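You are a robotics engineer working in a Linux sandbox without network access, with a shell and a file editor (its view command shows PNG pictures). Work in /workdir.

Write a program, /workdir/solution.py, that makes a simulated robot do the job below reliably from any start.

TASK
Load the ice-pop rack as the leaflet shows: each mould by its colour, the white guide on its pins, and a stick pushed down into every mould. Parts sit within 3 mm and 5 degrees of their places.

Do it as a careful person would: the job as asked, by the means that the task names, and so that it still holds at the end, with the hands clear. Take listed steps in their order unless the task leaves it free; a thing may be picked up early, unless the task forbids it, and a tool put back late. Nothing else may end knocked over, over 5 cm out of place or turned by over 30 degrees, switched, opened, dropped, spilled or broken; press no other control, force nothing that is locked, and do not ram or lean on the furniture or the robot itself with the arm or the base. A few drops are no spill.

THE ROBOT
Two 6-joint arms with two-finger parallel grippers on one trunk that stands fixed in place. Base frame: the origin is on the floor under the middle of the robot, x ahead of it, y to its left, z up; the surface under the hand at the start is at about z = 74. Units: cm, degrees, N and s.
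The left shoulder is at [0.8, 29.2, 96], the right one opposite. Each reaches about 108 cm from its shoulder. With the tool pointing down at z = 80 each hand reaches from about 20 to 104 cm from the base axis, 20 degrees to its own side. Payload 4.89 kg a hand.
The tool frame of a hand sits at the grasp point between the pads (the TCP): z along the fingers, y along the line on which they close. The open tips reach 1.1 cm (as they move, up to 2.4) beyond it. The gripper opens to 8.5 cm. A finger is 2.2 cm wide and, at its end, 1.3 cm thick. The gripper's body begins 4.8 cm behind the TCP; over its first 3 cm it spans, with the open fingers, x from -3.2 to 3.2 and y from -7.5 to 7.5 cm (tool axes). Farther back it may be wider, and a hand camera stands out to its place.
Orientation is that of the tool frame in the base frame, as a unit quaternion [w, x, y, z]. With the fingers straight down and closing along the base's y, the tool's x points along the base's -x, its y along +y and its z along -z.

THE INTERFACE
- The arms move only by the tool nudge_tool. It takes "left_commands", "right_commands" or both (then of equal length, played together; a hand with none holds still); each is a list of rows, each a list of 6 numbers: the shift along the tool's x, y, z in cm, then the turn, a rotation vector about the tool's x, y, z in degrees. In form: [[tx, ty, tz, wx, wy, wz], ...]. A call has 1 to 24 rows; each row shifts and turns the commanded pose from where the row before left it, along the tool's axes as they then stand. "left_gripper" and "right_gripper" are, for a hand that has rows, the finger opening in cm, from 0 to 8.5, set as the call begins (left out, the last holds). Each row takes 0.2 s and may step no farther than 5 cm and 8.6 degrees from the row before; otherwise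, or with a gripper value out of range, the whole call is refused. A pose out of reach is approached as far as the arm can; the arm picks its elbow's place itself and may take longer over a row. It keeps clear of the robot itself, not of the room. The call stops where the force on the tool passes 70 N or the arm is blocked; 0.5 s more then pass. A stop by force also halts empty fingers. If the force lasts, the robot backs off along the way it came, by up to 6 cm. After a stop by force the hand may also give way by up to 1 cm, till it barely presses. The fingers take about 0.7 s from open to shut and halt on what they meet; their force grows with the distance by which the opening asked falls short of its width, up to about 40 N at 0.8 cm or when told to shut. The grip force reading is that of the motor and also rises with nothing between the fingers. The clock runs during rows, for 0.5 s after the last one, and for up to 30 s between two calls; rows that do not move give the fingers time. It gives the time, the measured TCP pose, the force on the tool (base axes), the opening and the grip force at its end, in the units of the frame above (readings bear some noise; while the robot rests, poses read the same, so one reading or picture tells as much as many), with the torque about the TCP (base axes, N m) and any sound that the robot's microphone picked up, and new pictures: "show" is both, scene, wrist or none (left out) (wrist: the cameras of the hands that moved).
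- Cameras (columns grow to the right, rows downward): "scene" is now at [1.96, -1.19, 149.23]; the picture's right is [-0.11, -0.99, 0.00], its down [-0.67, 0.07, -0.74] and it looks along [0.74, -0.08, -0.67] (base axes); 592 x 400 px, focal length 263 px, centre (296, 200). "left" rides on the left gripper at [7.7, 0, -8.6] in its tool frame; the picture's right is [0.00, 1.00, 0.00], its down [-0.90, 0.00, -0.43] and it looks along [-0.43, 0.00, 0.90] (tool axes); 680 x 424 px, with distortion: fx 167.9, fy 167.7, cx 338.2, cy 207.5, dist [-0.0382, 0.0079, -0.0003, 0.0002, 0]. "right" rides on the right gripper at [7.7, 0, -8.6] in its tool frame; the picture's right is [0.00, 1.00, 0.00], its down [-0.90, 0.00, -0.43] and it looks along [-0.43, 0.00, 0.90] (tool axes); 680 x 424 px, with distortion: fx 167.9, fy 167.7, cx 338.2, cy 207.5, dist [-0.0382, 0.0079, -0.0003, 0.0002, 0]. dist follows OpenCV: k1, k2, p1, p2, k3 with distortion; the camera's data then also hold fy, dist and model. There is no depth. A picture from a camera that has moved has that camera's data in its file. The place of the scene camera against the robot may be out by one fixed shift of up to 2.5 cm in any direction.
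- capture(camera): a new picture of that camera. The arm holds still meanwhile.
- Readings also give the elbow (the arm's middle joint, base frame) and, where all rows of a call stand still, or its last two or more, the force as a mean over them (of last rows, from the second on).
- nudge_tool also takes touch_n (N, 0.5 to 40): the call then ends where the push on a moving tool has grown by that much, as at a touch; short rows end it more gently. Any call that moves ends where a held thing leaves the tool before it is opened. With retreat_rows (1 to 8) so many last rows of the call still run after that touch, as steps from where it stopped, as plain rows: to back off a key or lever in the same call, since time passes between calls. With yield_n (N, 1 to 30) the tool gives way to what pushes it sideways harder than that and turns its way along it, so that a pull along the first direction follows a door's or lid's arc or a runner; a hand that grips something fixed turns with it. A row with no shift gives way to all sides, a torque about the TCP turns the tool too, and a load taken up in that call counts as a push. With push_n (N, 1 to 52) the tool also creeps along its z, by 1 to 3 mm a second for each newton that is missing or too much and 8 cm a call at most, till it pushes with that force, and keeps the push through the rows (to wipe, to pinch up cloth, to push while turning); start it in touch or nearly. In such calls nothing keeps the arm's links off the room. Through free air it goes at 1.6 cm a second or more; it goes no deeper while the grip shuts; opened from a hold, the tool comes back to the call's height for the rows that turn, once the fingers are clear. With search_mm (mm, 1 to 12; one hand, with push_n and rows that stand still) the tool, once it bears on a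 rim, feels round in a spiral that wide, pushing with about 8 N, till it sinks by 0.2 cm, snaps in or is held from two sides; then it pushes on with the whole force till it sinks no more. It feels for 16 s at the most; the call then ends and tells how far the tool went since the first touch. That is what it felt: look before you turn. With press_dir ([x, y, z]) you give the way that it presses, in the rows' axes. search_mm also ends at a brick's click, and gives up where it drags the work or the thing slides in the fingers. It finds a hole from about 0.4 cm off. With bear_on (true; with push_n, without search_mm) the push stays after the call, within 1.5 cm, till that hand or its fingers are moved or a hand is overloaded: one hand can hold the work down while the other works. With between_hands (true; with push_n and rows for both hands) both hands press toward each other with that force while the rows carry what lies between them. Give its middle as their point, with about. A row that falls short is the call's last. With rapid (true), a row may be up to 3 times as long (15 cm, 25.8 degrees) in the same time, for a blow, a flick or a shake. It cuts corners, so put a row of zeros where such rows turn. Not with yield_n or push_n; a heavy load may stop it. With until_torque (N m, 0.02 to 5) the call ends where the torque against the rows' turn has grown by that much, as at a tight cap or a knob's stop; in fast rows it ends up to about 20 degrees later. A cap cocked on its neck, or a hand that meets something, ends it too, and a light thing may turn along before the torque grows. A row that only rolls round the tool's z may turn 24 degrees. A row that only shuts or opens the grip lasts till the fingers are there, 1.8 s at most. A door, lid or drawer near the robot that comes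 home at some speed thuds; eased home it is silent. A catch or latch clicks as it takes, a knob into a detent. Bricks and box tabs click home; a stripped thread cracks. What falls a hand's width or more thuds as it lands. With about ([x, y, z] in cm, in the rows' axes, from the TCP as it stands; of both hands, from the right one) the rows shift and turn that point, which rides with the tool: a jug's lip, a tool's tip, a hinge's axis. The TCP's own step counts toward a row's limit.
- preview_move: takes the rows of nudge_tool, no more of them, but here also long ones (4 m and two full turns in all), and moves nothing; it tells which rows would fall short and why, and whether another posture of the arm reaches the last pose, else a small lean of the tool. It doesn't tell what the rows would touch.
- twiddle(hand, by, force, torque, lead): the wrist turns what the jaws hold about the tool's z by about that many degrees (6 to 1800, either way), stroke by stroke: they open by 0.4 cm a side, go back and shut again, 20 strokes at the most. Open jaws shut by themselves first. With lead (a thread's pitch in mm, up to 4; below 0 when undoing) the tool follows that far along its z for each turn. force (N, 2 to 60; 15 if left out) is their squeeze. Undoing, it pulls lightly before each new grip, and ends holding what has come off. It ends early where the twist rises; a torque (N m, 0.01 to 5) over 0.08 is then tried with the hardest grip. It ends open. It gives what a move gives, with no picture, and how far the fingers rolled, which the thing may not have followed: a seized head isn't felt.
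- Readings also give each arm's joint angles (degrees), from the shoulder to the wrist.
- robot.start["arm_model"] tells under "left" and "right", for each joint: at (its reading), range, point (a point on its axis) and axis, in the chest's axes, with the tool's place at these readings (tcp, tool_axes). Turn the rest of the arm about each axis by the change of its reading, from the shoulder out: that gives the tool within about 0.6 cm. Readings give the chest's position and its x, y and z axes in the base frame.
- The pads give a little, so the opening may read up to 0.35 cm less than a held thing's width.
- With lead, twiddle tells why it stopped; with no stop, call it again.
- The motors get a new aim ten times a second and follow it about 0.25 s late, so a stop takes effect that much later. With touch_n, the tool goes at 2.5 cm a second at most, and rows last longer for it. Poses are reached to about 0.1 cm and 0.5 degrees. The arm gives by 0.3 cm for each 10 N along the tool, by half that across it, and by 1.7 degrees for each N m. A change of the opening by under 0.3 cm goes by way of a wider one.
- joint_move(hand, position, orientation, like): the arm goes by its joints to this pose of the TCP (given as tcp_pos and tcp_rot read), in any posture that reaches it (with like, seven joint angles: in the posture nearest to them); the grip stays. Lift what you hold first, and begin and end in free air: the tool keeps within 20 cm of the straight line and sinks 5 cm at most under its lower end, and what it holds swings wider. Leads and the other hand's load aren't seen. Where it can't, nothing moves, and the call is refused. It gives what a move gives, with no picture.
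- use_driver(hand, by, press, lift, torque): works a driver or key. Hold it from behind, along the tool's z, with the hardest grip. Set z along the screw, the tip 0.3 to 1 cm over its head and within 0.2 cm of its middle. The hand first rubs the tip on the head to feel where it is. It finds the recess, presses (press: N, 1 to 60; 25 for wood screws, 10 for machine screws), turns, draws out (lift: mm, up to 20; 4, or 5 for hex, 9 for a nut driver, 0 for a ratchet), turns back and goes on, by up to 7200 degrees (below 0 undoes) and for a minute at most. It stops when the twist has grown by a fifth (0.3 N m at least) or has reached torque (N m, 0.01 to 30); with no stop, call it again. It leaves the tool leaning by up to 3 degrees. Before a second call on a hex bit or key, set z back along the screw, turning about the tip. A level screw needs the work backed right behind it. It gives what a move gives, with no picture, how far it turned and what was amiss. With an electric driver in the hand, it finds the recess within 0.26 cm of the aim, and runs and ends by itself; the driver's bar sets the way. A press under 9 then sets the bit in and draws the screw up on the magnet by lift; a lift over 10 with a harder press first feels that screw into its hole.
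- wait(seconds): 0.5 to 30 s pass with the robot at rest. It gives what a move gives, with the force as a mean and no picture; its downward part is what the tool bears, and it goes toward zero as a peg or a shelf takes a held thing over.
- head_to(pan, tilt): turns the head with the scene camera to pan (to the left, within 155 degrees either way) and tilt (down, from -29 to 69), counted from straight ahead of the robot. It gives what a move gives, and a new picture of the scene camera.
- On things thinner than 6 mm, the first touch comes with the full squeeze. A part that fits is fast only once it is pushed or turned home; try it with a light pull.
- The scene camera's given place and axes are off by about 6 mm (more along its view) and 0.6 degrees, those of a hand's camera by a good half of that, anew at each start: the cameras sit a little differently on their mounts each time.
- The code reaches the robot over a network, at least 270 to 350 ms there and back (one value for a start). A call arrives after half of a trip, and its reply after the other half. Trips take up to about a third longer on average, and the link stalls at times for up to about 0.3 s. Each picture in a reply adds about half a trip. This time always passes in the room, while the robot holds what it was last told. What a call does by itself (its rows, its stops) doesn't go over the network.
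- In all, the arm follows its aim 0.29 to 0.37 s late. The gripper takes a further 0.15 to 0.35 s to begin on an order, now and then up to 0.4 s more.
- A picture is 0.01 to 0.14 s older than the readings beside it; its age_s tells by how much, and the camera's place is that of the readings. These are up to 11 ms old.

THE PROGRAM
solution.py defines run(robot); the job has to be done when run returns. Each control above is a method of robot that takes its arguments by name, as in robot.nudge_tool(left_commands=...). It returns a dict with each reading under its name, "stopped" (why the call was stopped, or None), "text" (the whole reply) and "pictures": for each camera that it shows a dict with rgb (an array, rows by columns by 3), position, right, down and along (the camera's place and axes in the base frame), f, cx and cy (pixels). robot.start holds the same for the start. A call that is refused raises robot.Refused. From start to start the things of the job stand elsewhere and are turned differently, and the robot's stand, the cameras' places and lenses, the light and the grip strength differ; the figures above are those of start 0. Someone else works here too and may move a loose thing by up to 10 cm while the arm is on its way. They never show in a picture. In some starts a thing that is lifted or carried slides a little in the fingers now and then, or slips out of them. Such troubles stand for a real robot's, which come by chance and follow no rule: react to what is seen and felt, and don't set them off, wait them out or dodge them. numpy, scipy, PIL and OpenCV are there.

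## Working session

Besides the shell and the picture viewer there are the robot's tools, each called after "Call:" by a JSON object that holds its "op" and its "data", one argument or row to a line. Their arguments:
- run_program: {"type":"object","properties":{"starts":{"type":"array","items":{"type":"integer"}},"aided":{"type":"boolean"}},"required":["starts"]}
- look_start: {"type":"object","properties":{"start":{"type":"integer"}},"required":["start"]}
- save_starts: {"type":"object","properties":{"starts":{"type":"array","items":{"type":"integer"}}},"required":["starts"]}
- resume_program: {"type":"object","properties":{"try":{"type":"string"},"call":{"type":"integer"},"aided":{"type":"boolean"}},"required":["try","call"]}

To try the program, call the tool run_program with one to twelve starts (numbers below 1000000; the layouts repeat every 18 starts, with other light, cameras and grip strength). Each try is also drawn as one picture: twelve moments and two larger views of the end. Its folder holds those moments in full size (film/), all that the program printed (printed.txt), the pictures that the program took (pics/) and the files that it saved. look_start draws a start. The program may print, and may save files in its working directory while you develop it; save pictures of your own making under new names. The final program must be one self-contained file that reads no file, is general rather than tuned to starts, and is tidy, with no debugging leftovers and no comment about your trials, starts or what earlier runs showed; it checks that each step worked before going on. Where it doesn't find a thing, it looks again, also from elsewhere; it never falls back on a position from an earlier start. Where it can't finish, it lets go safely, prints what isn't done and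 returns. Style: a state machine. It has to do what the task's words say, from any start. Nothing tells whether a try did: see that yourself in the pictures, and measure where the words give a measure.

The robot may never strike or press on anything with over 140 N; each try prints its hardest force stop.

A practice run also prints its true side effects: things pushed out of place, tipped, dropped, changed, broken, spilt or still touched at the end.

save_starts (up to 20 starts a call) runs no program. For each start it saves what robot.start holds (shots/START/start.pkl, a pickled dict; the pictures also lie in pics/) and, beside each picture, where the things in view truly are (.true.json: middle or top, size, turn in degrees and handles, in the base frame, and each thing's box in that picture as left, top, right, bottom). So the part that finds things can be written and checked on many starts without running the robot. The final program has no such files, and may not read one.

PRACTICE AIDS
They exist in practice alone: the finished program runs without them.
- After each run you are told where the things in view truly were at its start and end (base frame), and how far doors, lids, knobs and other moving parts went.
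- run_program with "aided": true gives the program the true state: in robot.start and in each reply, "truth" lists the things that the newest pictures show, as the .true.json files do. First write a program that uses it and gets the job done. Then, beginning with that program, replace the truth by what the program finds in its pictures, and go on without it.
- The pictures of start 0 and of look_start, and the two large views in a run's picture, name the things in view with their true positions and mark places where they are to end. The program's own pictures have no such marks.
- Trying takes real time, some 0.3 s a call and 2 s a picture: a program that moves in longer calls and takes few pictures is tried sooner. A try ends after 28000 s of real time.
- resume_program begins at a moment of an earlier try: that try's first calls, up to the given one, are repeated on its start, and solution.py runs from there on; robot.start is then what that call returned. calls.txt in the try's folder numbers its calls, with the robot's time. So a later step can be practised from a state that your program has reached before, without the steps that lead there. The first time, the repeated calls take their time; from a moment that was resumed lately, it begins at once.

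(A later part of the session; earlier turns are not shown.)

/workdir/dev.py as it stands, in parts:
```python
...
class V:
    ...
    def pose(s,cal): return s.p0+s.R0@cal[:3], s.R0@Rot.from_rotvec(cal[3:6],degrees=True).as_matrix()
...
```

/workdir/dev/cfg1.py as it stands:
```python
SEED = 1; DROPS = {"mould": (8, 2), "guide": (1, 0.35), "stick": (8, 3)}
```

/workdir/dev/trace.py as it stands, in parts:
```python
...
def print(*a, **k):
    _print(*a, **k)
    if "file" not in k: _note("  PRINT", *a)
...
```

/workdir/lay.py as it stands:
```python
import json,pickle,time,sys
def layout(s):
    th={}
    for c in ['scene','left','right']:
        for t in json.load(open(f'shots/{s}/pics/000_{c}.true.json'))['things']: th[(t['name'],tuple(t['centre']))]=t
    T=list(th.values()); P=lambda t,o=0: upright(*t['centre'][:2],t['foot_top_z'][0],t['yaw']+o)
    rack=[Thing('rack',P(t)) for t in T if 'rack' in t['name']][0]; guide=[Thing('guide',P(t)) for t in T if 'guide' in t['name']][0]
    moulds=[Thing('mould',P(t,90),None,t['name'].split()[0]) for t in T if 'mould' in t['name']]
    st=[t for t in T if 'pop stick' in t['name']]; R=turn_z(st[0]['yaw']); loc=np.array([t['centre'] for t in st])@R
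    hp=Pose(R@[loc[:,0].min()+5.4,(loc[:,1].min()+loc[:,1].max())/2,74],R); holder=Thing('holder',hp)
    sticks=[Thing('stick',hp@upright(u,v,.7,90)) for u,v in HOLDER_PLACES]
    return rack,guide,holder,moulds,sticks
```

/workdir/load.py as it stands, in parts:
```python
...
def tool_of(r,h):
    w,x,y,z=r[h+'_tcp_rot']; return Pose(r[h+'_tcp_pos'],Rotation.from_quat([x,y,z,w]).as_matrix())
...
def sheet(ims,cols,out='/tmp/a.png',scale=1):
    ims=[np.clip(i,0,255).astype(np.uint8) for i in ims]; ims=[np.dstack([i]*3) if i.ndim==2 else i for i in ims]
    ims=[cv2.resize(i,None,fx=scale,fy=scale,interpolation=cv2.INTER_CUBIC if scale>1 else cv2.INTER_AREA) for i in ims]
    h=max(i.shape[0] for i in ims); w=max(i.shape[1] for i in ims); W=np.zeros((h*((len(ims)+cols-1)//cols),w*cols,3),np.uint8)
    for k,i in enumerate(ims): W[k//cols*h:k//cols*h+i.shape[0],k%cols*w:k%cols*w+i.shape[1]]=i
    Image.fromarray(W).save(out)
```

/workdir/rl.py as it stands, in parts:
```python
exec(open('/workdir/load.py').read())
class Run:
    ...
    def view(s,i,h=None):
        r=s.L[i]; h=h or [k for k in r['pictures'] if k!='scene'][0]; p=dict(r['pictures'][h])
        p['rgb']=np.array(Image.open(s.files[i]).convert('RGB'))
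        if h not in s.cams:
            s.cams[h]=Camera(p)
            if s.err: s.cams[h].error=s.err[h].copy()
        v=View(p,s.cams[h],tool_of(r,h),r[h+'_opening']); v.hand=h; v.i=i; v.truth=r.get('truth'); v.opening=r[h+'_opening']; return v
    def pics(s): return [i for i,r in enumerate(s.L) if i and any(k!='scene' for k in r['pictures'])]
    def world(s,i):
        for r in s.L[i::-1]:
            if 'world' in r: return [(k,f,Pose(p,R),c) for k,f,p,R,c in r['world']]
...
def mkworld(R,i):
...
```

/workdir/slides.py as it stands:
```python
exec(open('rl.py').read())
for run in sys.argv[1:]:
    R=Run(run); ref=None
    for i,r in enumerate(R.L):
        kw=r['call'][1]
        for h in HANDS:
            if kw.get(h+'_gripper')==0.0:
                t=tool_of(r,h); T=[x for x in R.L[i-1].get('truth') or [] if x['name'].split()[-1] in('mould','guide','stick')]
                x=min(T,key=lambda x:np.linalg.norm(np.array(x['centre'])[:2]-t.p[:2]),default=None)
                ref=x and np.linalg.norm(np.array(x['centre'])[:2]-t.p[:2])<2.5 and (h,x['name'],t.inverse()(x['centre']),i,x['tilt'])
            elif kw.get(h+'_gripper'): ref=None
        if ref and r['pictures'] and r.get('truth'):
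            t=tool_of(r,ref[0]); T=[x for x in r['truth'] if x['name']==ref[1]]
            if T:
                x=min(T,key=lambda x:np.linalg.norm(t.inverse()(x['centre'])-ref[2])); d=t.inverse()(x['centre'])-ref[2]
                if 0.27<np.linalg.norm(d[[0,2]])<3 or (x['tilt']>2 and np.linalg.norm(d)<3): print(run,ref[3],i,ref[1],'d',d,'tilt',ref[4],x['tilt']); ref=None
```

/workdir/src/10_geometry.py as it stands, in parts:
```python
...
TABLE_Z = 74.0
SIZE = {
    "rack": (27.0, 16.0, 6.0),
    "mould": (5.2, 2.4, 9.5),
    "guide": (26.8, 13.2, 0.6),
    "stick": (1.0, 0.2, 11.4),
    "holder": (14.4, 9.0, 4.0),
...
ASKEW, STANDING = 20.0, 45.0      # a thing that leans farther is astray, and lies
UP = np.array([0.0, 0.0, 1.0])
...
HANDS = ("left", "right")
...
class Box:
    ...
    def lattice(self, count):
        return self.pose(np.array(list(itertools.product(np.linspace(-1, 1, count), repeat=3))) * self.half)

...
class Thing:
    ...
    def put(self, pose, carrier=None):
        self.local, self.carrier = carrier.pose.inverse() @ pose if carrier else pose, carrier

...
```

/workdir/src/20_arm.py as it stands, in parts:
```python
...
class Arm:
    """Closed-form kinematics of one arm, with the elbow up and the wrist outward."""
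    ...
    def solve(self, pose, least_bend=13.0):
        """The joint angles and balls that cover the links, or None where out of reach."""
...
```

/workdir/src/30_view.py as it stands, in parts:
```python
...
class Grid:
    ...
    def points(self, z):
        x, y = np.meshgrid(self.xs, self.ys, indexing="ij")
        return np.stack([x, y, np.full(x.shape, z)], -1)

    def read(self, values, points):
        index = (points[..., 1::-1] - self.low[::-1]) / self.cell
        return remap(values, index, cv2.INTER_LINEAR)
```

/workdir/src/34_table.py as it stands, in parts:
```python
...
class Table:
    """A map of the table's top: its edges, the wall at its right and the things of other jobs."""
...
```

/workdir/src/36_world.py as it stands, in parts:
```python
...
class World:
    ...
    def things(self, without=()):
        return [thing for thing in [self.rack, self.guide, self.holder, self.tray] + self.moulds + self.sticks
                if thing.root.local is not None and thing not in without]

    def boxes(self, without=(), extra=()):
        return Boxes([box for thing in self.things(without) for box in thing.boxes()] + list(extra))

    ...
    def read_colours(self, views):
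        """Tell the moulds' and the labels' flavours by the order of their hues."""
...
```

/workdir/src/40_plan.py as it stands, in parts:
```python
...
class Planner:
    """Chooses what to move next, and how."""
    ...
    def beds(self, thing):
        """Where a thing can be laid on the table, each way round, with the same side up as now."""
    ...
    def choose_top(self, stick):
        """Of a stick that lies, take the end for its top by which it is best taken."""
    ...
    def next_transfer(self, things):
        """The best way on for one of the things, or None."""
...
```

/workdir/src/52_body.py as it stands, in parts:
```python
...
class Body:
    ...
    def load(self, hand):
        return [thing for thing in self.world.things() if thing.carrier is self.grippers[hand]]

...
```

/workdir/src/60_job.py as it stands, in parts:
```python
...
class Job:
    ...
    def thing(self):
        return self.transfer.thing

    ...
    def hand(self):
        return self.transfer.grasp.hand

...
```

Call:
{"op": "run_program", "data": {
  "starts": [66,71,76,79],
  "aided": true
}}

```text
start 66: the program ran to its end; ended at 2155 s after 603 calls; force stops 0; side effects: none; picture: runs/020_start66/film.png
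truly, at the start (base frame, cm): ice-pop rack middle [67.5, -26.2, 79.9], turned -89.0 degrees; mamey mould middle [74.2, -2.1, 79.2], turned -90.0 degrees; mamey mould middle [57.1, 1.7, 78.7], turned 19.0 degrees; lime mould middle [74.2, -7.3, 79.2], turned -90.0 degrees; lime mould middle [57.6, 9.6, 78.7], turned 123.0 degrees; hibiscus mould middle [74.2, 3.1, 79.2], turned -90.0 degrees; hibiscus mould middle [57.6, -7.4, 78.7], turned -70.0 degrees; pineapple mould middle [80.0, 16.2, 78.7], turned 17.0 degrees; pineapple mould middle [66.2, -2.1, 79.2], turned -90.0 degrees; slotted stick guide middle [85.0, -27.0, 75.7], turned -90.0 degrees; ice-pop stick middle [61.3, -48.0, 80.4], turned -100.0 degrees; ice-pop stick middle [66.2, -49.2, 80.4], turned -100.0 degrees; ice-pop stick middle [60.7, -51.6, 80.4], turned -100.0 degrees; ice-pop stick middle [65.6, -52.7, 80.4], turned -100.0 degrees; ice-pop stick middle [60.0, -55.1, 80.4], turned -100.0 degrees; ice-pop stick middle [64.9, -56.3, 80.4], turned -100.0 degrees
truly, at the end (base frame, cm): ice-pop rack middle [67.5, -26.2, 79.9], turned -89.0 degrees; mamey mould middle [63.8, -18.1, 79.4], turned -88.0 degrees; lime mould middle [64.1, -23.5, 79.4], turned 91.0 degrees; hibiscus mould middle [71.0, -28.9, 79.4], turned -89.0 degrees; hibiscus mould middle [64.1, -29.1, 79.4], turned -89.0 degrees; pineapple mould middle [64.3, -34.5, 79.4], turned 91.0 degrees; slotted stick guide middle [67.4, -26.2, 85.9], turned -89.0 degrees; ice-pop stick middle [64.1, -29.0, 83.7], turned -89.0 degrees; ice-pop stick middle [64.2, -34.4, 83.7], turned -89.0 degrees; ice-pop stick middle [70.7, -17.8, 83.7], turned -89.0 degrees; ice-pop stick middle [70.8, -23.4, 83.7], turned -88.0 degrees; ice-pop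 stick middle [70.9, -28.9, 83.7], turned -89.0 degrees; ice-pop stick middle [71.0, -34.4, 83.7], turned -88.0 degrees; ice-pop stick middle [68.0, -42.4, 74.5], turned -88.0 degrees; ice-pop stick middle [70.8, -42.0, 74.6], turned 162.0 degrees; stick holder middle [62.8, -53.9, 76.1], turned -100.0 degrees
RESULT m@44:ok m@227:ok g@301:ok s@342:FAIL s@365:ok s@586:FAIL calls 603

start 71: the program ran to its end; ended at 880 s after 221 calls; force stops 0; side effects: pop lime on the floor; picture: runs/020_start71/film.png
truly, at the start (base frame, cm): ice-pop rack middle [77.3, -12.6, 79.9], turned -95.0 degrees; mamey mould middle [86.9, 12.4, 79.2], turned -89.0 degrees; mamey mould middle [78.8, 17.4, 79.2], turned -89.0 degrees; lime mould middle [87.0, 7.2, 79.2], turned -89.0 degrees; lime mould middle [70.1, 24.3, 78.7], turned -54.0 degrees; hibiscus mould middle [86.8, 17.6, 79.2], turned -89.0 degrees; hibiscus mould middle [68.7, 6.2, 78.7], turned 139.0 degrees; pineapple mould middle [94.6, 31.9, 78.7], turned 130.0 degrees; pineapple mould middle [78.9, 12.2, 79.2], turned -89.0 degrees; slotted stick guide middle [95.0, -13.7, 75.7], turned -92.0 degrees; ice-pop stick middle [77.8, -31.1, 80.4], turned -85.0 degrees; ice-pop stick middle [82.8, -30.9, 80.4], turned -85.0 degrees; ice-pop stick middle [78.1, -34.7, 80.4], turned -85.0 degrees; ice-pop stick middle [83.1, -34.4, 80.4], turned -85.0 degrees; ice-pop stick middle [78.4, -38.2, 80.4], turned -85.0 degrees; ice-pop stick middle [83.4, -38.0, 80.4], turned -85.0 degrees
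truly, at the end (base frame, cm): ice-pop rack middle [77.3, -12.6, 79.9], turned -95.0 degrees; mamey mould middle [74.6, -4.1, 79.4], turned -95.0 degrees; mamey mould middle [81.5, -4.6, 79.4], turned -95.0 degrees; lime mould middle [80.8, -10.1, 79.4], turned -95.0 degrees; lime mould middle [7.7, 81.6, 1.1], turned -91.0 degrees; hibiscus mould middle [73.7, -15.2, 79.5], turned -95.0 degrees; hibiscus mould middle [80.4, -15.7, 79.4], turned 85.0 degrees; pineapple mould middle [117.3, 25.9, 75.1], turned 166.0 degrees; pineapple mould middle [79.9, -21.1, 79.4], turned -95.0 degrees; slotted stick guide middle [95.0, -13.7, 75.7], turned -92.0 degrees; ice-pop stick middle [82.8, -30.9, 80.4], turned -85.0 degrees; ice-pop stick middle [78.1, -34.7, 80.4], turned -85.0 degrees; ice-pop stick middle [83.1, -34.4, 80.4], turned -85.0 degrees; ice-pop stick middle [78.4, -38.2, 80.4], turned -85.0 degrees; ice-pop stick middle [83.4, -38.0, 80.4], turned -85.0 degrees; ice-pop stick middle [78.8, -41.8, 80.4], turned -85.0 degrees
RESULT m@78:FAIL m@212:FAIL gave up mould at 221 calls 221

start 76: the program ran to its end; ended at 769 s after 197 calls; force stops 0; side effects: none; picture: runs/020_start76/film.png
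truly, at the start (base frame, cm): ice-pop rack middle [75.5, -13.2, 79.9], turned -89.0 degrees; mamey mould middle [83.9, 12.1, 79.2], turned -93.0 degrees; mamey mould middle [76.2, 17.7, 79.2], turned -93.0 degrees; lime mould middle [96.1, 9.2, 78.7], turned 28.0 degrees; lime mould middle [74.0, 33.2, 78.7], turned -161.0 degrees; hibiscus mould middle [84.2, 17.3, 79.2], turned -93.0 degrees; hibiscus mould middle [75.7, 7.3, 79.2], turned -93.0 degrees; pineapple mould middle [96.8, 18.2, 78.7], turned -43.0 degrees; pineapple mould middle [75.9, 12.5, 79.2], turned -93.0 degrees; slotted stick guide middle [95.1, -11.8, 75.7], turned 98.0 degrees; ice-pop stick middle [77.2, -37.3, 80.4], turned -60.0 degrees; ice-pop stick middle [81.7, -35.0, 80.4], turned -60.0 degrees; ice-pop stick middle [79.0, -40.4, 80.4], turned -60.0 degrees; ice-pop stick middle [83.5, -38.1, 80.4], turned -60.0 degrees; ice-pop stick middle [80.8, -43.6, 80.4], turned -60.0 degrees; ice-pop stick middle [85.3, -41.3, 80.4], turned -60.0 degrees
truly, at the end (base frame, cm): ice-pop rack middle [75.5, -13.2, 79.9], turned -89.0 degrees; mamey mould middle [78.7, -4.9, 79.4], turned -89.0 degrees; mamey mould middle [72.0, -5.1, 79.4], turned -89.0 degrees; lime mould middle [93.6, -33.9, 75.1], turned -45.0 degrees; lime mould middle [78.8, -10.4, 79.4], turned 91.0 degrees; hibiscus mould middle [72.1, -16.1, 79.4], turned -89.0 degrees; hibiscus mould middle [79.1, -15.9, 79.4], turned -89.0 degrees; pineapple mould middle [95.1, -4.2, 75.7], turned 130.0 degrees; pineapple mould middle [79.2, -21.5, 79.5], turned -89.0 degrees; slotted stick guide middle [95.1, -11.8, 75.7], turned 98.0 degrees; ice-pop stick middle [77.2, -37.3, 80.4], turned -60.0 degrees; ice-pop stick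 middle [81.7, -35.0, 80.4], turned -60.0 degrees; ice-pop stick middle [83.5, -38.1, 80.4], turned -60.0 degrees; ice-pop stick middle [85.3, -41.3, 80.4], turned -60.0 degrees; ice-pop stick middle [86.9, -44.2, 80.4], turned -60.0 degrees; mould holder middle [80.1, 14.9, 75.6], turned -93.0 degrees
RESULT m@62:FAIL m@185:FAIL gave up mould at 197 calls 197

start 79: the program ran to its end; ended at 1770 s after 520 calls; force stops 0; side effects: none; picture: runs/020_start79/film.png
truly, at the start (base frame, cm): ice-pop rack middle [64.7, -12.5, 79.9], turned -90.0 degrees; mamey mould middle [81.4, 10.2, 78.7], turned 170.0 degrees; mamey mould middle [63.6, 16.0, 79.2], turned -92.0 degrees; lime mould middle [71.3, 5.4, 79.2], turned -92.0 degrees; lime mould middle [64.1, 34.1, 78.7], turned -57.0 degrees; hibiscus mould middle [71.6, 15.8, 79.2], turned -92.0 degrees; hibiscus mould middle [63.3, 5.6, 79.2], turned -92.0 degrees; pineapple mould middle [88.8, 26.5, 78.7], turned 120.0 degrees; pineapple mould middle [63.4, 10.8, 79.2], turned -92.0 degrees; slotted stick guide middle [85.8, -10.4, 75.7], turned -93.0 degrees; ice-pop stick middle [71.8, -29.9, 80.4], turned -96.0 degrees; ice-pop stick middle [76.7, -30.6, 80.4], turned -96.0 degrees; ice-pop stick middle [71.4, -33.4, 80.4], turned -96.0 degrees; ice-pop stick middle [76.3, -34.2, 80.4], turned -96.0 degrees; ice-pop stick middle [71.0, -37.0, 80.4], turned -96.0 degrees; ice-pop stick middle [75.9, -37.8, 80.4], turned -96.0 degrees
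truly, at the end (base frame, cm): ice-pop rack middle [64.7, -12.5, 79.9], turned -90.0 degrees; mamey mould middle [61.4, -4.3, 79.4], turned 90.0 degrees; lime mould middle [61.2, -9.7, 79.4], turned -90.0 degrees; hibiscus mould middle [61.3, -15.2, 79.4], turned -90.0 degrees; pineapple mould middle [61.3, -20.8, 79.4], turned -90.0 degrees; slotted stick guide middle [64.7, -12.5, 85.9], turned -90.0 degrees; ice-pop stick middle [68.2, -4.2, 83.7], turned 90.0 degrees; ice-pop stick middle [68.1, -9.8, 83.7], turned -90.0 degrees; ice-pop stick middle [68.2, -15.2, 83.7], turned 90.0 degrees; ice-pop stick middle [68.0, -20.7, 83.7], turned -90.0 degrees; ice-pop stick middle [61.2, -15.2, 83.7], turned -90.0 degrees; ice-pop stick middle [61.3, -9.7, 83.7], turned -90.0 degrees; ice-pop stick middle [61.4, -4.2, 83.7], turned -90.0 degrees; ice-pop stick middle [61.3, -20.7, 83.7], turned -90.0 degrees; guide cap middle [64.2, 46.0, 75.4], turned -90.0 degrees; cross handle middle [61.7, 60.0, 74.9], turned -90.0 degrees
RESULT m@25:ok m@174:ok g@234:ok s@291:ok s@354:ok s@481:ok calls 520
```

```bash
cd /workdir && cat > tr.sh <<'EOF'
#!/bin/bash
# tr.sh RUN a b : trace lines between calls a and b, short
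awk -v a=$2 -v b=$3 '{n=substr($1,2)+0} n>=a && n<=b' runs/$1/trace.txt | grep -v -E "press |track (rack|stick|holder) True|APPROACH -> GRASP|CARRY -> INSERT|GRASP -> CARRY|RELEASE -> CHOOSE|CHOOSE -> SEARCH" | sed -E 's/ d\[[^]]*\]//g; s/ +/ /g; s/cpu //' | cut -c1-${4:-190}
EOF
chmod +x tr.sh; ./tr.sh 020_start71 76 125; echo ....; ./tr.sh 020_start71 210 230; echo; ./tr.sh 020_start76 60 100; echo ....; ./tr.sh 020_start76 183 200
```

```text
[78 265] STOP None ['heard: thud, thud, thud'] [70.75 17.98 96.88] F [-0.9 -0.2 0.5] 2.89
[78 265] DROPPED lime mould
[79 266] STOP None ['heard: thud'] [70.74 17.98 96.87] F [0.5 0.7 0.6] 2.89
[79 266] PRINT The lime mould left the fingers.
[83 276] find lime mould False 0.36/42 0.80/10 
[83 276] guess lime mould 4 [78.64 12.5 83.8 ] [0. 0. 1.] [0.13 2.28] err [-0.26 0.3 4.6 ] lean 0.2/0 dyaw -15.3
[87 300] guess lime mould 4 [78.77 12.27 79.46] [-0. -0.01 1. ] [0.66 2.27] err [-0.13 0.07 0.26] lean 0.4/0 dyaw -1.6
[87 300] accept lime mould False 1.00/42 1.00/42 
[91 324] guess lime mould 8 [78.84 12.17 79.46] [-0.02 0.02 1. ] [0.78 3.75] err [-0.06 -0.03 0.26] lean 1.7/0 dyaw -0.5
[91 324] accept lime mould False 1.00/42 1.00/42 
[105 395] find lime mould False 0.00/0 0.82/38 
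[105 395] guess lime mould 12 [71.45 -8.93 76.03] [ 0.27 0.12 -0.96] [1.12 2.17] err [-3.15 -4.83 -3.37] lean 162.9/0 dyaw -5.1
[110 442] guess lime mould 4 [72.66 -9.2 76.85] [-0.48 0.03 0.88] [1.21 1.77] err [-1.94 -5.1 -2.55] lean 28.6/0 dyaw -0.8
[110 442] accept lime mould False 
[116 479] guess lime mould 8 [72.32 -8.47 76.83] [-0.4 -0.13 0.91] [1.13 3.93] err [-2.28 -4.37 -2.57] lean 25.1/0 dyaw -6.6
[116 479] accept lime mould True err [-2.28 -4.37 -2.57] lean 25.1/0 dyaw -6.6
[116 479] SEARCH -> CHOOSE 148.1 
[116 479] CHOOSE -> APPROACH 6.5 pineapple mould at [78.82 12.22 74.48] right w2.4 grip 9.1 short 0 tilt 10 yaw 1 cost 0.8 goal rack [-8.25 -3.4 0.7 ]
[117 511] track pineapple mould True 1.00/63 err [-0.15 -0.07 0.03] lean 0.0/0 dyaw 0.2
[118 516] track pineapple mould True 0.94/63 err [-0.17 -0.04 0.03] lean 0.0/0 dyaw -0.1
[121 522] track pineapple mould True 0.75/63 err [-0.16 0.04 0.03] lean 0.0/0 dyaw 0.3
[125 534] track_held pineapple mould True 0.90/50 err [-0.17 0. 0.04] lean 0.9/1 dyaw 0.2 local [1.59 0.04 9.48]
....
[212 843] STOP None ['heard: thud'] [90.35 21.69 97. ] F [-0.9 0.6 -0.4] 2.87
[212 843] DROPPED pineapple mould
[213 844] PRINT The pineapple mould left the fingers.
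[217 855] find pineapple mould False 0.00/0 0.67/42 
[217 855] guess pineapple mould 4 [117.53 25.89 74.92] [-0.97 0.22 0.04] [1.03 3.38] err [ 0.23 -0.01 -0.18] lean 87.8/89 dyaw 25.4
[221 879] guess pineapple mould 4 [117.4 25.86 75.16] [-0.97 0.24 0.02] [1.32 4. ] err [ 0.1 -0.04 0.06] lean 89.1/89 dyaw -34.7
[221 879] accept pineapple mould True err [ 0.1 -0.04 0.06] lean 89.1/89 dyaw -34.7
[221 879] SEARCH -> CHOOSE 29.7 
[221 879] PRINT No way was found to move the lime mould.
[221 879] CHOOSE -> CHOOSE 6.7 
[221 879] GIVEN UP lime mould

[62 230] DROPPED lime mould
[63 232] PRINT The lime mould left the fingers.
[68 248] find lime mould False 0.27/37 0.45/42 
[68 248] guess lime mould 4 [81.71 -3.7 81.1 ] [ 0.1 -0.99 0.01] [1.58 3.88] err [0.01 0.2 0. ] lean 89.7/89 dyaw 16.4
[74 286] guess lime mould 4 [81.71 -3.76 81.1 ] [ 0.1 -0.99 -0.04] [1.58 3.98] err [0.01 0.14 0. ] lean 92.2/89 dyaw 40.2
[74 286] accept lime mould True err [0.01 0.14 0. ] lean 92.2/89 dyaw 40.2
[74 286] SEARCH -> CHOOSE 29.5 
[74 286] CHOOSE -> APPROACH 9.8 lime mould at [81.21 0.96 81.28] right w5.2 grip 2.0 LOW short 0 tilt -65 yaw 96 cost 23.7 goal None [ 97.36 -37.36 75.2 ]
[75 316] track lime mould True err [0.01 0.14 0. ] lean 92.2/89 dyaw 40.2
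[76 319] track lime mould True err [0.01 0.14 0. ] lean 92.2/89 dyaw 40.2
[79 327] reach True above plan -0.55 touched True [ 0.3 -0.4 1.5]
[80 328] track lime mould True err [0.01 0.14 0. ] lean 92.2/89 dyaw 40.2
[84 344] track_held lime mould True 0.58/99 0.67/98 err [ 0.09 -0.03 -0.04] lean 85.3/87 dyaw 19.1 local [-0.95 0.01 2.47]
[86 358] track_held lime mould True 0.58/98 0.65/99 err [ 0.23 -0.03 -0.02] lean 93.1/91 dyaw -38.7 local [-1.26 0.07 2.22]
[90 374] INSERT -> RELEASE 7.5 
[92 381] PRINT The lime mould doesn't stand where it was let go.
[96 393] find lime mould False 0.59/42 0.74/42 
[96 393] guess lime mould 4 [ 93.69 -33.74 75.02] [-0.71 0.71 0.03] [1.41 2.9 ] err [ 0.09 0.16 -0.08] lean 88.5/89 dyaw -11.8
[100 418] guess lime mould 4 [ 93.83 -33.88 74.74] [-0.7 0.71 0.01] [1.49 4. ] err [ 0.23 0.02 -0.36] lean 89.6/89 dyaw -4.6
[100 418] accept lime mould True err [ 0.23 0.02 -0.36] lean 89.6/89 dyaw -4.6
[100 418] SEARCH -> CHOOSE 31.1 
[100 418] CHOOSE -> APPROACH 3.7 mamey mould at [83.96 12.12 74.46] left w2.4 grip 9.1 short 0 tilt 15 yaw -3 cost 4.2 goal rack [ 8.25 -3.4 0.7 ]
....
[185 712] STOP None ['heard: thud'] [84.4 -1.87 96.71] F [0.1 0.5 0.5] 2.88
[185 712] DROPPED pineapple mould
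[186 714] PRINT The pineapple mould left the fingers.
[191 730] find pineapple mould False 0.40/15 0.62/42 
[191 730] guess pineapple mould 4 [95.15 -4.07 75.88] [ 0.65 -0.76 -0.01] [1.62 4. ] err [0.05 0.13 0.18] lean 90.7/89 dyaw -14.9
[197 768] guess pineapple mould 4 [95.29 -4.04 75.61] [ 0.64 -0.77 -0.01] [1.55 4. ] err [ 0.19 0.16 -0.09] lean 90.5/89 dyaw -4.3
[197 768] accept pineapple mould True err [ 0.19 0.16 -0.09] lean 90.5/89 dyaw -4.3
[197 768] SEARCH -> CHOOSE 32.6 
[197 768] PRINT No way was found to move the lime mould.
[197 768] CHOOSE -> CHOOSE 5.9 
[197 768] GIVEN UP lime mould
```

```bash
cd /workdir && ./tr.sh 020_start66 340 603 170 | grep -E "DROPPED|GIVEN|PRINT|accept|LOW|reach|track_tip|STOP|find"; echo; ./tr.sh 020_start79 20 520 170 | grep -E "DROPPED|GIVEN|PRINT|accept|LOW|reach|STOP"
```

```text
[342 1080] STOP None ['heard: thud, thud'] [ 61.41 -47.8 102.83] F [ 0.3 0.4 -0.1] 0.73
[342 1080] DROPPED stick
[343 1081] PRINT The stick left the fingers.
[351 1115] accept stick False 
[355 1141] accept stick True err [ 1.91 6.62 -5.76] lean 81.8/1 dyaw -40.0
[365 1199] STOP None ['heard: thud'] [ 65.2 -42.4 102.69] F [-0.2 0.6 0.6] 0.6
[365 1199] DROPPED stick
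[366 1200] PRINT The stick left the fingers.
[374 1236] accept stick True err [-0.01 -0.03 0.08] lean 90.0/89 dyaw 2.8
[374 1236] CHOOSE -> APPROACH 4.5 stick at [ 65.68 -43.22 74.38] right w1.0 grip 10.4 LOW short 0 tilt 65 yaw -34 cost 6.5 goal rack [-2.75 -3.4 4. ]
[379 1279] reach True above plan -0.69 touched True [ 0.4 -0.4 0.2]
[384 1296] track_tip stick True err [ 0.06 -0.04 -0.01] lean 1.1/1 dyaw -17.0 local [ 8.39 -0.12 6.63]
[390 1310] PRINT The stick stopped 6.4 cm above its place.
[392 1314] track_tip stick True err [ 0.06 -0.34 0.4 ] lean 3.9/1 dyaw -16.8 local [ 8.35 -0.15 5.8 ]
[397 1326] PRINT The stick stopped 7.2 cm above its place.
[399 1329] STOP stopped in row 4 (right hand): the arm was blocked (forearm [] [ 70.11 -34.28 101.22] F [-0.5 0.1 0.4] 0.99
[400 1331] PRINT The stick didn't get to its goal.
[409 1358] PRINT The stick doesn't stand where it was let go.
[421 1418] accept stick True err [0.05 0.07 0.02] lean 90.0/90 dyaw -0.5
[421 1418] CHOOSE -> APPROACH 5.6 stick at [ 87.19 -18.6 74.12] left w1.0 grip 10.4 LOW short 2 tilt 60 yaw 102 cost 4.2 goal rack [-8.25 -3.4 4. ]
[427 1468] reach True above plan -0.42 touched True [-0.7 -0.2 0.9]
[432 1484] STOP stopped in row 18 (left hand): the held thing left the tool; ['heard: thud, thud'] [ 71.06 -8.25 101.29] F [ 0.6 0.6 -1. ] 0.0
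[434 1488] PRINT The stick left the fingers.
[444 1533] accept stick True err [-0.03 -0.02 -0.17] lean 89.9/90 dyaw 42.5
[444 1533] CHOOSE -> APPROACH 4.6 stick at [74.87 2.09 77.12] left w1.0 grip 10.4 LOW short 0 tilt 50 yaw -161 cost 1.9 goal rack [-8.25 -3.4 4. ]
[450 1577] reach True above plan -0.25 touched True [0.4 0.1 1.4]
[455 1594] track_tip stick True err [ 0.09 -0.04 0.07] lean 1.4/1 dyaw -0.6 local [6.88 0.16 8.86]
[459 1607] STOP stopped in row 24 (left hand): the held thing left the tool; [] [ 70.82 -31.73 91.11] F [-0.1 0. -0.2] 0.01
[461 1611] PRINT The stick left the fingers.
[470 1658] accept stick True err [ 0.08 0.02 -0. ] lean 0.0/1 dyaw 0.1
[479 1708] track_tip stick True err [-0.01 -0.07 0.01] lean 0.3/0 dyaw -0.6 local [-0.05 -0. 11.98]
[496 1763] track_tip stick True err [0.05 0. 0.02] lean 0.4/1 dyaw -0.2 local [ 0.01 -0. 11.97]
[514 1820] track_tip stick True err [ 0.02 -0.06 0.01] lean 0.3/0 dyaw -0.3 local [ 0.07 -0.04 11.98]
[531 1877] track_tip stick True err [ 0.04 -0.02 -0.02] lean 0.5/0 dyaw -0.6 local [ 0.02 0. 11.94]
[549 1933] track_tip stick True err [0.18 0.05 0. ] lean 0.9/0 dyaw 0.0 local [ 0.08 0. 11.98]
[567 1989] track_tip stick True err [ 0.04 -0.01 0.07] lean 0.2/0 dyaw 0.0 local [-0.05 -0.04 12.02]
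[586 2047] STOP None ['heard: thud'] [ 63.11 -35.27 102.73] F [ 1.5 -0.3 -0.4] 0.61
[586 2047] DROPPED stick
[587 2049] PRINT The stick left the fingers.
[595 2087] accept stick True err [-0.07 -7.56 -9.27] lean 85.0/0 dyaw 8.8
[595 2087] PRINT No way was found to move the stick.
[595 2087] GIVEN UP stick
[603 2155] accept stick True err [-0.05 -7.54 -9.23] lean 85.2/0 dyaw 8.8
[603 2155] PRINT No way was found to move the stick.
[603 2155] GIVEN UP stick

[25 117] STOP None ['heard: thud'] [68.05 -9.52 97.03] F [ 0.6 0.2 -0.8] 2.89
[25 117] DROPPED lime mould
[26 118] PRINT The lime mould left the fingers.
[174 563] STOP None ['heard: thud, thud'] [73.82 0.79 97.14] F [-0.4 -1.1 0.7] 2.89
[174 563] DROPPED pineapple mould
[175 565] PRINT The pineapple mould left the fingers.
[186 618] accept pineapple mould True err [ 0.15 0.04 -0.17] lean 87.7/89 dyaw 29.7
[186 618] CHOOSE -> APPROACH 6.8 pineapple mould at [96.78 -9.61 75.34] right w5.2 grip 6.8 LOW short 0 tilt 50 yaw 150 cost 11.5 goal None [ 84. -28. 74.]
[192 665] reach True above plan -0.39 touched True [0.6 0.7 0.1]
[234 802] STOP None ['heard: thud'] [ 75.15 -11.64 90.94] F [-0.6 0. -0.7] 4.57
[234 802] DROPPED guide
[235 803] PRINT The guide left the fingers.
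[291 966] STOP None ['heard: thud'] [ 62.96 -18.63 102.81] F [ 0.3 0.5 -0.4] 0.76
[291 966] DROPPED stick
[292 967] PRINT The stick left the fingers.
[304 1028] accept stick True err [-0.02 0.03 0.11] lean 89.7/90 dyaw 27.1
[304 1028] CHOOSE -> APPROACH 2.3 stick at [ 63.09 -18.17 85.03] left w1.0 grip 10.4 LOW short 0 tilt 50 yaw 89 cost 2.3 goal rack [-2.75 -3.4 4. ]
[310 1069] reach True above plan -0.48 touched True [ 0.4 -0.1 1. ]
[354 1202] DROPPED stick
[355 1203] PRINT The stick left the fingers.
[366 1253] accept stick True err [-0.07 0.16 0.01] lean 86.7/90 dyaw 3.2
[366 1253] CHOOSE -> APPROACH 4.0 stick at [63.74 0.68 77.64] left w1.0 grip 10.4 LOW short 0 tilt 50 yaw 94 cost 2.2 goal rack [ 8.25 -3.4 4. ]
[371 1295] reach True above plan -0.17 touched True [0. 0.2 1.2]
[383 1328] PRINT The stick stopped 6.8 cm above its place.
[391 1346] PRINT The stick stopped 6.9 cm above its place.
[481 1598] STOP None ['heard: thud'] [ 64.52 -10.02 102.82] F [0.9 0.8 0.1] 1.46
[481 1598] DROPPED stick
[482 1599] PRINT The stick left the fingers.
[494 1660] accept stick True err [-1.65 -0.49 1.17] lean 89.9/3 dyaw -15.8
[494 1660] CHOOSE -> APPROACH 2.8 stick at [ 65. -10.17 84.86] left w1.0 grip 10.4 LOW short 0 tilt 50 yaw 74 cost 1.5 goal rack [8.25 3.4 4. ]
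[500 1704] reach True above plan -0.38 touched True [-0.6 0.2 1.3]
[520 1770] PRINT The rack is loaded.
```

View /workdir/runs/020_start66/film.png

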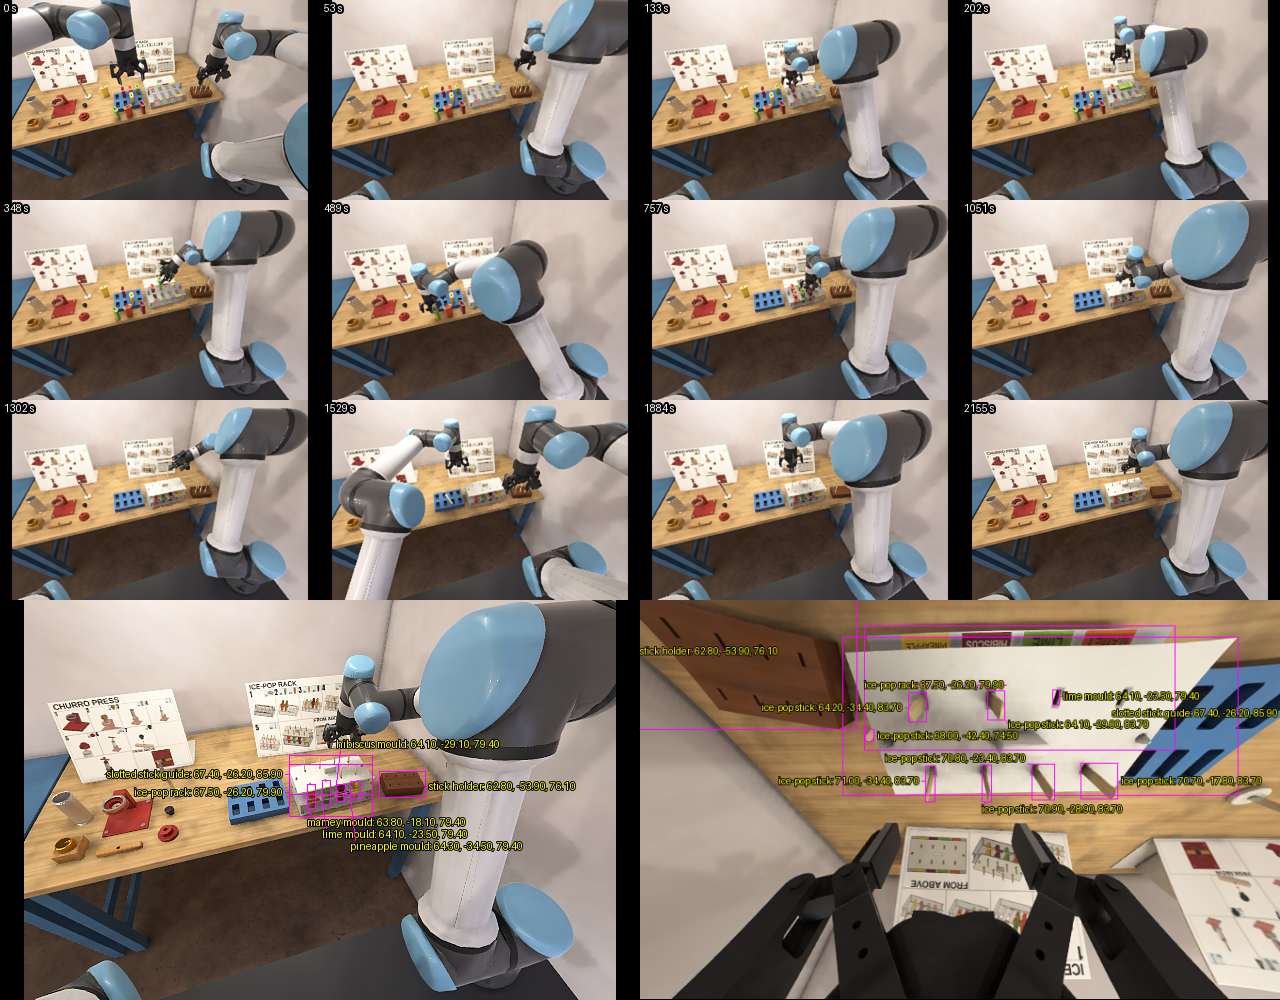

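```bash
cd /workdir && cat ev.py | head -20; python3 ev.py 020_start66 384 400 | cut -c1-220; grep -E "^\[(38[4-9]|39[0-9]|400) " runs/020_start66/trace.txt | grep -E "press|track rack" | cut -c1-200; python3 - <<'EOF'
import pickle
L=pickle.load(open('/workdir/runs/020_start66/log.pkl','rb'))
print(L[399]['stopped']); print(L[399]['right_joint angles'],L[399]['right_elbow'],L[398]['right_joint angles'])
EOF
```

```text
exec(open('rl.py').read())
R=Run(sys.argv[1])
for i in range(int(sys.argv[2]),int(sys.argv[3])+1):
    r=R.L[i]; kw=r['call'][1]; h='left' if 'left_commands' in kw else 'right'; rows=np.array(kw.get(h+'_commands',[[0]*6]))
    print(i,'%.1f'%r['time'],h[0],len(rows),rows.sum(0)[:3],{k:v for k,v in kw.items() if 'comm' not in k and v!='none'},np.array(r[h+'_tcp_pos']),'F',np.array(r.get(h+'_mean force') or r[h+'_contact_force']),'op',r[h+'_opening'],r[h+'_gripper_force'],(r['stopped'] or '')[:70],[l for l in r['text'].splitlines() if 'heard' in l or 'sound' in l])
384 1296.5 r 24 [ 0.74 13.78  4.01] {'show': 'wrist'} [ 67.67 -33.38 101.2 ] F [-0.49  0.51  0.  ] op 0.99 23.9  []
385 1298.5 r 3 [-0.99 -3.27  1.97] {} [ 70.95 -31.17 101.27] F [-0.6 -0.1  0.1] op 0.99 24.3  []
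386 1301.5 r 5 [3.41 0.   1.68] {'show': 'wrist', 'touch_n': 8.0} [ 70.93 -31.19  97.39] F [-0.02 -0.49  0.  ] op 0.99 23.8  []
387 1303.3 r 3 [0.3  0.02 0.2 ] {} [ 70.9  -31.11  97.07] F [ 0.21 -0.02  0.17] op 0.99 23.8  []
388 1306.8 r 24 [5.65 0.   2.78] {'touch_n': 3.0} [ 70.83 -31.04  94.97] F [-0.4  0.2  0.1] op 0.99 24.1 stopped in row 13 (right hand): the force on the tool changed by as mu []
389 1308.6 r 4 [0.13 0.   0.07] {} [ 70.86 -30.99  94.96] F [-0.38 -0.32  2.81] op 0.99 23.7  []
390 1310.5 r 4 [0.14 0.01 0.06] {} [ 70.86 -31.04  94.86] F [-0.34 -0.15  6.91] op 0.99 24.3  []
391 1312.7 r 6 [-5.88  0.   -2.89] {} [ 70.9  -31.04 101.27] F [ 0.6 -0.4  0. ] op 0.99 23.9  []
392 1314.5 r 4 [ 1.4   3.5  -2.07] {'show': 'wrist'} [ 67.46 -33.58 100.86] F [-0.72 -0.11 -0.07] op 0.99 24.6  []
393 1316.4 r 3 [-0.9  -3.48  2.28] {} [ 70.81 -31.   100.66] F [ 0.4 -0.3  0. ] op 0.99 24.2  []
394 1319.4 r 5 [3.52 0.   1.43] {'show': 'wrist', 'touch_n': 8.0} [ 70.81 -31.03  96.91] F [-0.15  0.14 -0.13] op 0.99 24.1  []
395 1321.2 r 3 [ 0.38 -0.05  0.11] {} [ 70.91 -31.02  96.54] F [-0.02 -0.2   0.03] op 0.99 23.8  []
396 1323.8 r 24 [5.83 0.   2.38] {'touch_n': 3.0} [ 70.92 -31.09  95.09] F [0.2 0.4 1.4] op 0.99 23.6 stopped in row 9 (right hand): the force on the tool changed by as muc []
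397 1325.7 r 4 [0.14 0.   0.06] {} [ 70.93 -31.13  95.07] F [-0.46 -0.18  5.43] op 0.99 23.9  []
398 1327.9 r 6 [-5.81  0.   -2.37] {} [ 70.89 -31.02 101.17] F [-0.1 -0.3  0.7] op 0.99 23.9  []
399 1329.4 r 7 [  6.11   3.54 -14.62] {'show': 'wrist'} [ 70.11 -34.28 101.22] F [-0.5  0.1  0.4] op 0.99 24.3 stopped in row 4 (right hand): the arm was blocked (forearm on somethi []
400 1331.4 r 4 [0. 0. 0.] {} [ 70.08 -34.27 101.21] F [ 0.1   0.1  -0.16] op 0.99 23.6  []
[384 1296]   track rack True 0.98/49 d[-0.01 -0.01 -0.    0.   -0.    0.04] err [ 0.01  0.   -0.  ] lean 0.0/0 dyaw 0.2
[390 1310]   press True 10.52->10.42 [-0.6 -0.3  2.6] [-0.6 -0.1  6.7]
[392 1314]   track rack True 0.94/51 d[ 0.01 -0.02 -0.   -0.   -0.    0.01] err [ 0.03  0.01 -0.  ] lean 0.0/0 dyaw 0.2
[397 1326]   press True 11.17->11.15 [-0.4  0.   5.4]
stopped in row 4 (right hand): the arm was blocked (forearm on something outside); the commanded pose is now the measured one
[-24.5, 30.8, 0.0, 81.5, 65.7, 33.6, -141.9] [25.9, -50.51, 132.42] [-21.5, 30.6, 0.0, 82.4, 69.7, 31.5, -137.9]
```

```bash
cd /workdir && cat >> rl.py <<'EOF'
def surveyed(R):
    i=next(i for i,r in enumerate(R.L) if 'world' in r); w=mkworld(R,i); vs=[R.view(j) for j in R.pics() if j<=i]
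    w.read_colours(vs); w.table=Table(vs,w.things()); w.views=vs; return w
def world_at(R,i):
    s=surveyed(R); w=mkworld(R,i); w.table,w.columns,w.hues=s.table,s.columns,s.hues
    for t in w.sticks[sum(k=='stick' for k,*_ in R.world(i)):]: t.put(None)
    return w,{h:Arm(h,R.L[0]) for h in HANDS}
EOF
cat > /tmp/d.py <<'EOF'
exec(open('/workdir/rl.py').read())
R=Run('020_start66'); w,arms=world_at(R,398); print('wall',w.table.wall)
for i in (384,392,398,399):
    t=tool_of(R.L[i],'right'); a,links=arms['right'].solve(t); print(i,a,(links[:,1]-links[:,3]-w.table.wall).min(), (links[:,1]-links[:,3]).argmin())
EOF
python3 /tmp/d.py; grep -E "^\[(37[0-9]|38[0-9]|39[0-9]|40[0-3]) " runs/020_start79/trace.txt | grep -E "press|track_tip|PRINT" | cut -c1-200;  grep -E "track_tip" runs/020_start79/trace.txt | cut -c1-200 | sed -n '1p;$p'; python3 ev.py 020_start66 427 432 | cut -c1-200;  python3 ev.py 020_start66 450 460 | cut -c1-200; python3 slides.py 019_start66 2>&1 | tail -3
```

```text
wall -71.2
384 [ -24.32   26.27   87.71   71.54   34.98 -138.33] 1.1314433334371046 8
392 [ -24.38   26.05   88.18   72.72   35.85 -137.35] 1.1705412491060798 8
398 [ -21.56   30.66   82.39   69.59   31.46 -138.12] 2.3785856193869677 8
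399 [ -24.47   30.71   81.57   65.78   33.58 -141.89] -0.3882980947697092 8
[377 1315]   track_tip stick True err [ 0.04  0.4  -0.1 ] lean 13.1/21 dyaw 0.8 local [ 4.99  0.01 10.87]
[383 1328]   press True 10.81->10.80 [-0.4  0.1  2.2] [-0.   0.4  5.7]
[383 1328]   PRINT The stick stopped 6.8 cm above its place.
[385 1333]   track_tip stick True err [ 0.05 -0.09  0.01] lean 6.4/7 dyaw 0.7 local [ 4.03 -0.03 11.5 ]
[391 1346]   press True 10.87->10.86 [0.1 0.3 2.8] [-0.1  0.3  6.3]
[391 1346]   PRINT The stick stopped 6.9 cm above its place.
[393 1350]   track_tip stick True err [-0.03 -0.07  0.09] lean 0.1/1 dyaw 0.7 local [ 4.05 -0.03 11.49]
[401 1368]   press False 10.65->10.13 [-0.  -0.2 -0. ] [ 0.1 -0.5 -0.2] [ 0.3 -0.3  1. ] [ 0.  -0.  -0.1]
[272 912]   track_tip stick True err [-0.05  0.02 -0.01] lean 0.6/1 dyaw -0.2 local [-0.89  0.04 11.99]
[506 1724]   track_tip stick True err [-3.43  5.76 12.79] lean 1.6/3 dyaw -0.6 local [6.65 0.12 9.19]
427 1467.5 l 9 [-0.4   0.    0.69] {'touch_n': 2.0} [84.94 -8.26 76.63] F [-0.7 -0.2  0.9] op 2.28 0.1 stopped in row 7 (left hand): the force on the tool changed by as much []
428 1469.0 l 2 [0. 0. 0.] {'show': 'wrist'} [84.94 -8.26 76.63] F [ 0.05 -0.07  0.12] op 2.28 0.0  []
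429 1472.3 l 4 [0. 0. 0.] {'left_gripper': 0.0} [84.94 -8.25 76.68] F [-0.08  0.09  1.3 ] op 1.01 23.8  []
430 1475.1 l 9 [ 0.81 -0.   -1.4 ] {} [84.93 -8.21 78.2 ] F [-0.18  0.02 -0.07] op 1.01 23.7  []
431 1479.6 l 17 [ 11.6   -0.04 -20.08] {} [ 84.97  -8.25 101.35] F [ 0.   -0.04  0.22] op 1.01 23.6  []
432 1484.5 l 24 [ 5.35  6.8  -3.11] {} [ 71.06  -8.25 101.29] F [ 0.6  0.6 -1. ] op 0.0 19.2 stopped in row 18 (left hand): the held thing left the tool; the comma ['heard: thud, thud']
450 1577.3 l 9 [-0.51  0.    0.61] {'touch_n': 2.0} [64.48 -1.4  79.74] F [0.4 0.1 1.4] op 2.27 0.2 stopped in row 5 (left hand): the force on the tool changed by as much []
451 1578.7 l 2 [0. 0. 0.] {'show': 'wrist'} [64.48 -1.4  79.74] F [-0.14  0.02  0.15] op 2.27 0.0  []
452 1581.9 l 4 [0. 0. 0.] {'left_gripper': 0.0} [64.48 -1.4  79.78] F [-0.05  0.05  0.9 ] op 1.03 23.4  []
453 1584.7 l 9 [ 0.93 -0.   -1.11] {} [64.35 -1.34 81.14] F [ 0.01 -0.02 -0.08] op 1.03 23.8  []
454 1588.9 l 16 [ 13.28  -0.   -15.89] {} [ 64.37  -1.49 101.92] F [-0.1   0.13 -0.02] op 1.03 23.8  []
455 1593.8 l 19 [-12.14  13.85   2.81] {'show': 'wrist'} [ 67.38 -21.97 101.75] F [ 0.04 -0.27  0.35] op 1.03 23.1  []
456 1596.1 l 5 [-6.27  3.16  7.66] {} [ 70.69 -31.88 101.71] F [ 0.1 -0.5  0.2] op 1.03 23.3  []
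457 1599.1 l 5 [2.96 0.   2.38] {'show': 'wrist', 'touch_n': 8.0} [ 70.74 -31.8   98.  ] F [-0.18  0.04  0.12] op 1.03 23.7  []
458 1600.9 l 3 [0.37 0.02 0.28] {} [ 70.73 -31.78  97.48] F [-0.07 -0.15  0.04] op 1.03 24.1  []
459 1606.8 l 24 [5.15 0.   4.13] {'touch_n': 3.0} [ 70.82 -31.73  91.11] F [-0.1  0.  -0.2] op 0.01 19.4 stopped in row 24 (left hand): the held thing left the tool; the comma []
460 1608.7 l 4 [0. 0. 0.] {} [ 70.82 -31.73  91.12] F [-0.13  0.21  0.1 ] op 0.01 19.3  []
019_start66 81 86 mamey mould d [-0.11 -0.11 -2.22] tilt 0 1
019_start66 214 219 hibiscus mould d [ 0.16 -0.07 -2.33] tilt 0 0
```

```bash
cd /workdir
cat > t47.py <<'EOF'
# collect fallen cases of traced runs into cases.pkl
exec(open('/workdir/rl.py').read()); import os,re
C=pickle.load(open('cases.pkl','rb')) if os.path.exists('cases.pkl') else {}
if not C:
    for kind in ('mould','stick'):
        for k in '01': C.update({kind[0]+'%s/%d'%key:v for key,v in pickle.load(open(f'fallen_{kind}{k}.pkl','rb')).items()})
for run in sys.argv[1:]:
    R=Run(run)
    for n,name in re.findall(r'\[(\d+) \d+\]\s+accept (.*?) True',open(R.path+'/trace.txt').read()):
        w,arms=world_at(R,int(n)); ts=[t for t in w.things() if t.name==name and t.pose.lean>20 and t.carrier is None]
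        if ts: C[f"{ts[-1].kind[0]}{run[:3]}_{run.split('start')[1]}/{n}"]=(w,ts[-1],arms)
pickle.dump(C,open('cases.pkl','wb')); print(len(C))
EOF
export OMP_NUM_THREADS=1; python3 t47.py 020_start66 020_start71 020_start76 020_start79
cat > t45.py <<'EOF'
exec(open('/workdir/load.py').read())
def desc(t):
    g=t.grasp; return f"{g.hand[0]} w{g.width} grip {g.grip:.1f} cost {t.cost:.1f} -> {t.goal.carrier and t.goal.carrier.kind or ('bed' if t.goal.pose.lean>45 else 'stop')} {'' if t.goal.carrier else np.round(t.goal.pose(SIZE[t.thing.kind][2]/2*UP))} {t.short or ''}"
C=pickle.load(open('cases.pkl','rb')); A=sys.argv[1:]
keys=list(C)[int(A[0])::2] if A[0] in '01' else A
for key in keys:
    w,t,arms=C[key]; p=Planner(w,arms); t0=time.time(); c=t.pose(SIZE[t.kind][2]/2*UP); out=[]
    for leg in range(4):
        if t.kind=='stick' and t.pose.lean>STANDING: p.choose_top(t)
        tr=p.next_transfer([t]); out.append(desc(tr) if tr else 'NONE')
        if not tr or tr.goal.carrier or tr.goal.pose.lean<20: break
        t.put(tr.goal.pose)
    print(key,np.round(c),' | '.join(out),'%.0fs'%(time.time()-t0),flush=True)
EOF
cat > t46.py <<'EOF'
exec(open('/workdir/load.py').read())
C=pickle.load(open('cases.pkl','rb'))
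def topmap(w,t,k=4):
    g=w.table.grid; P=g.points(TABLE_Z)
    im=np.zeros(P.shape[:2]+(3,),np.uint8); im[w.table._from_edges>0]=(120,100,70); im[w.table._from_strangers==0]=(90,0,90)
    im=cv2.resize(im,None,fx=k,fy=k,interpolation=cv2.INTER_NEAREST)
    px=lambda q:np.int32((np.asarray(q)[...,1::-1]-g.low[::-1])/g.cell*k)
    for x in w.things():
        for b in x.boxes(): cv2.polylines(im,[cv2.convexHull(px(b.lattice(2)))],True,(255,0,0) if x is t else (255,255,255))
    cv2.circle(im,tuple(px(t.pose(SIZE[t.kind][2]*UP))),3,(255,255,0),-1)
    i,j=px(t.pose(5*UP))[::-1]; im=np.pad(im,((200,200),(200,200),(0,0)))
    return im[i+50:i+350,j+20:j+380][::-1,::-1].copy()
ims=[]
for key in sys.argv[1:]:
    w,t,arms=C[key]; im=topmap(w,t); cv2.putText(im,key+' z%.0f'%t.pose(5*UP)[2],(5,15),0,.5,(255,255,255)); ims.append(im)
sheet(ims,4)
EOF
python3 t46.py s70/689 s70/725 s76/311 s82/607 s82/738 s74/510 s74/760 s83/321 s020_66/355 s020_66/595 s68/248 s69/294
```

```text
74
```

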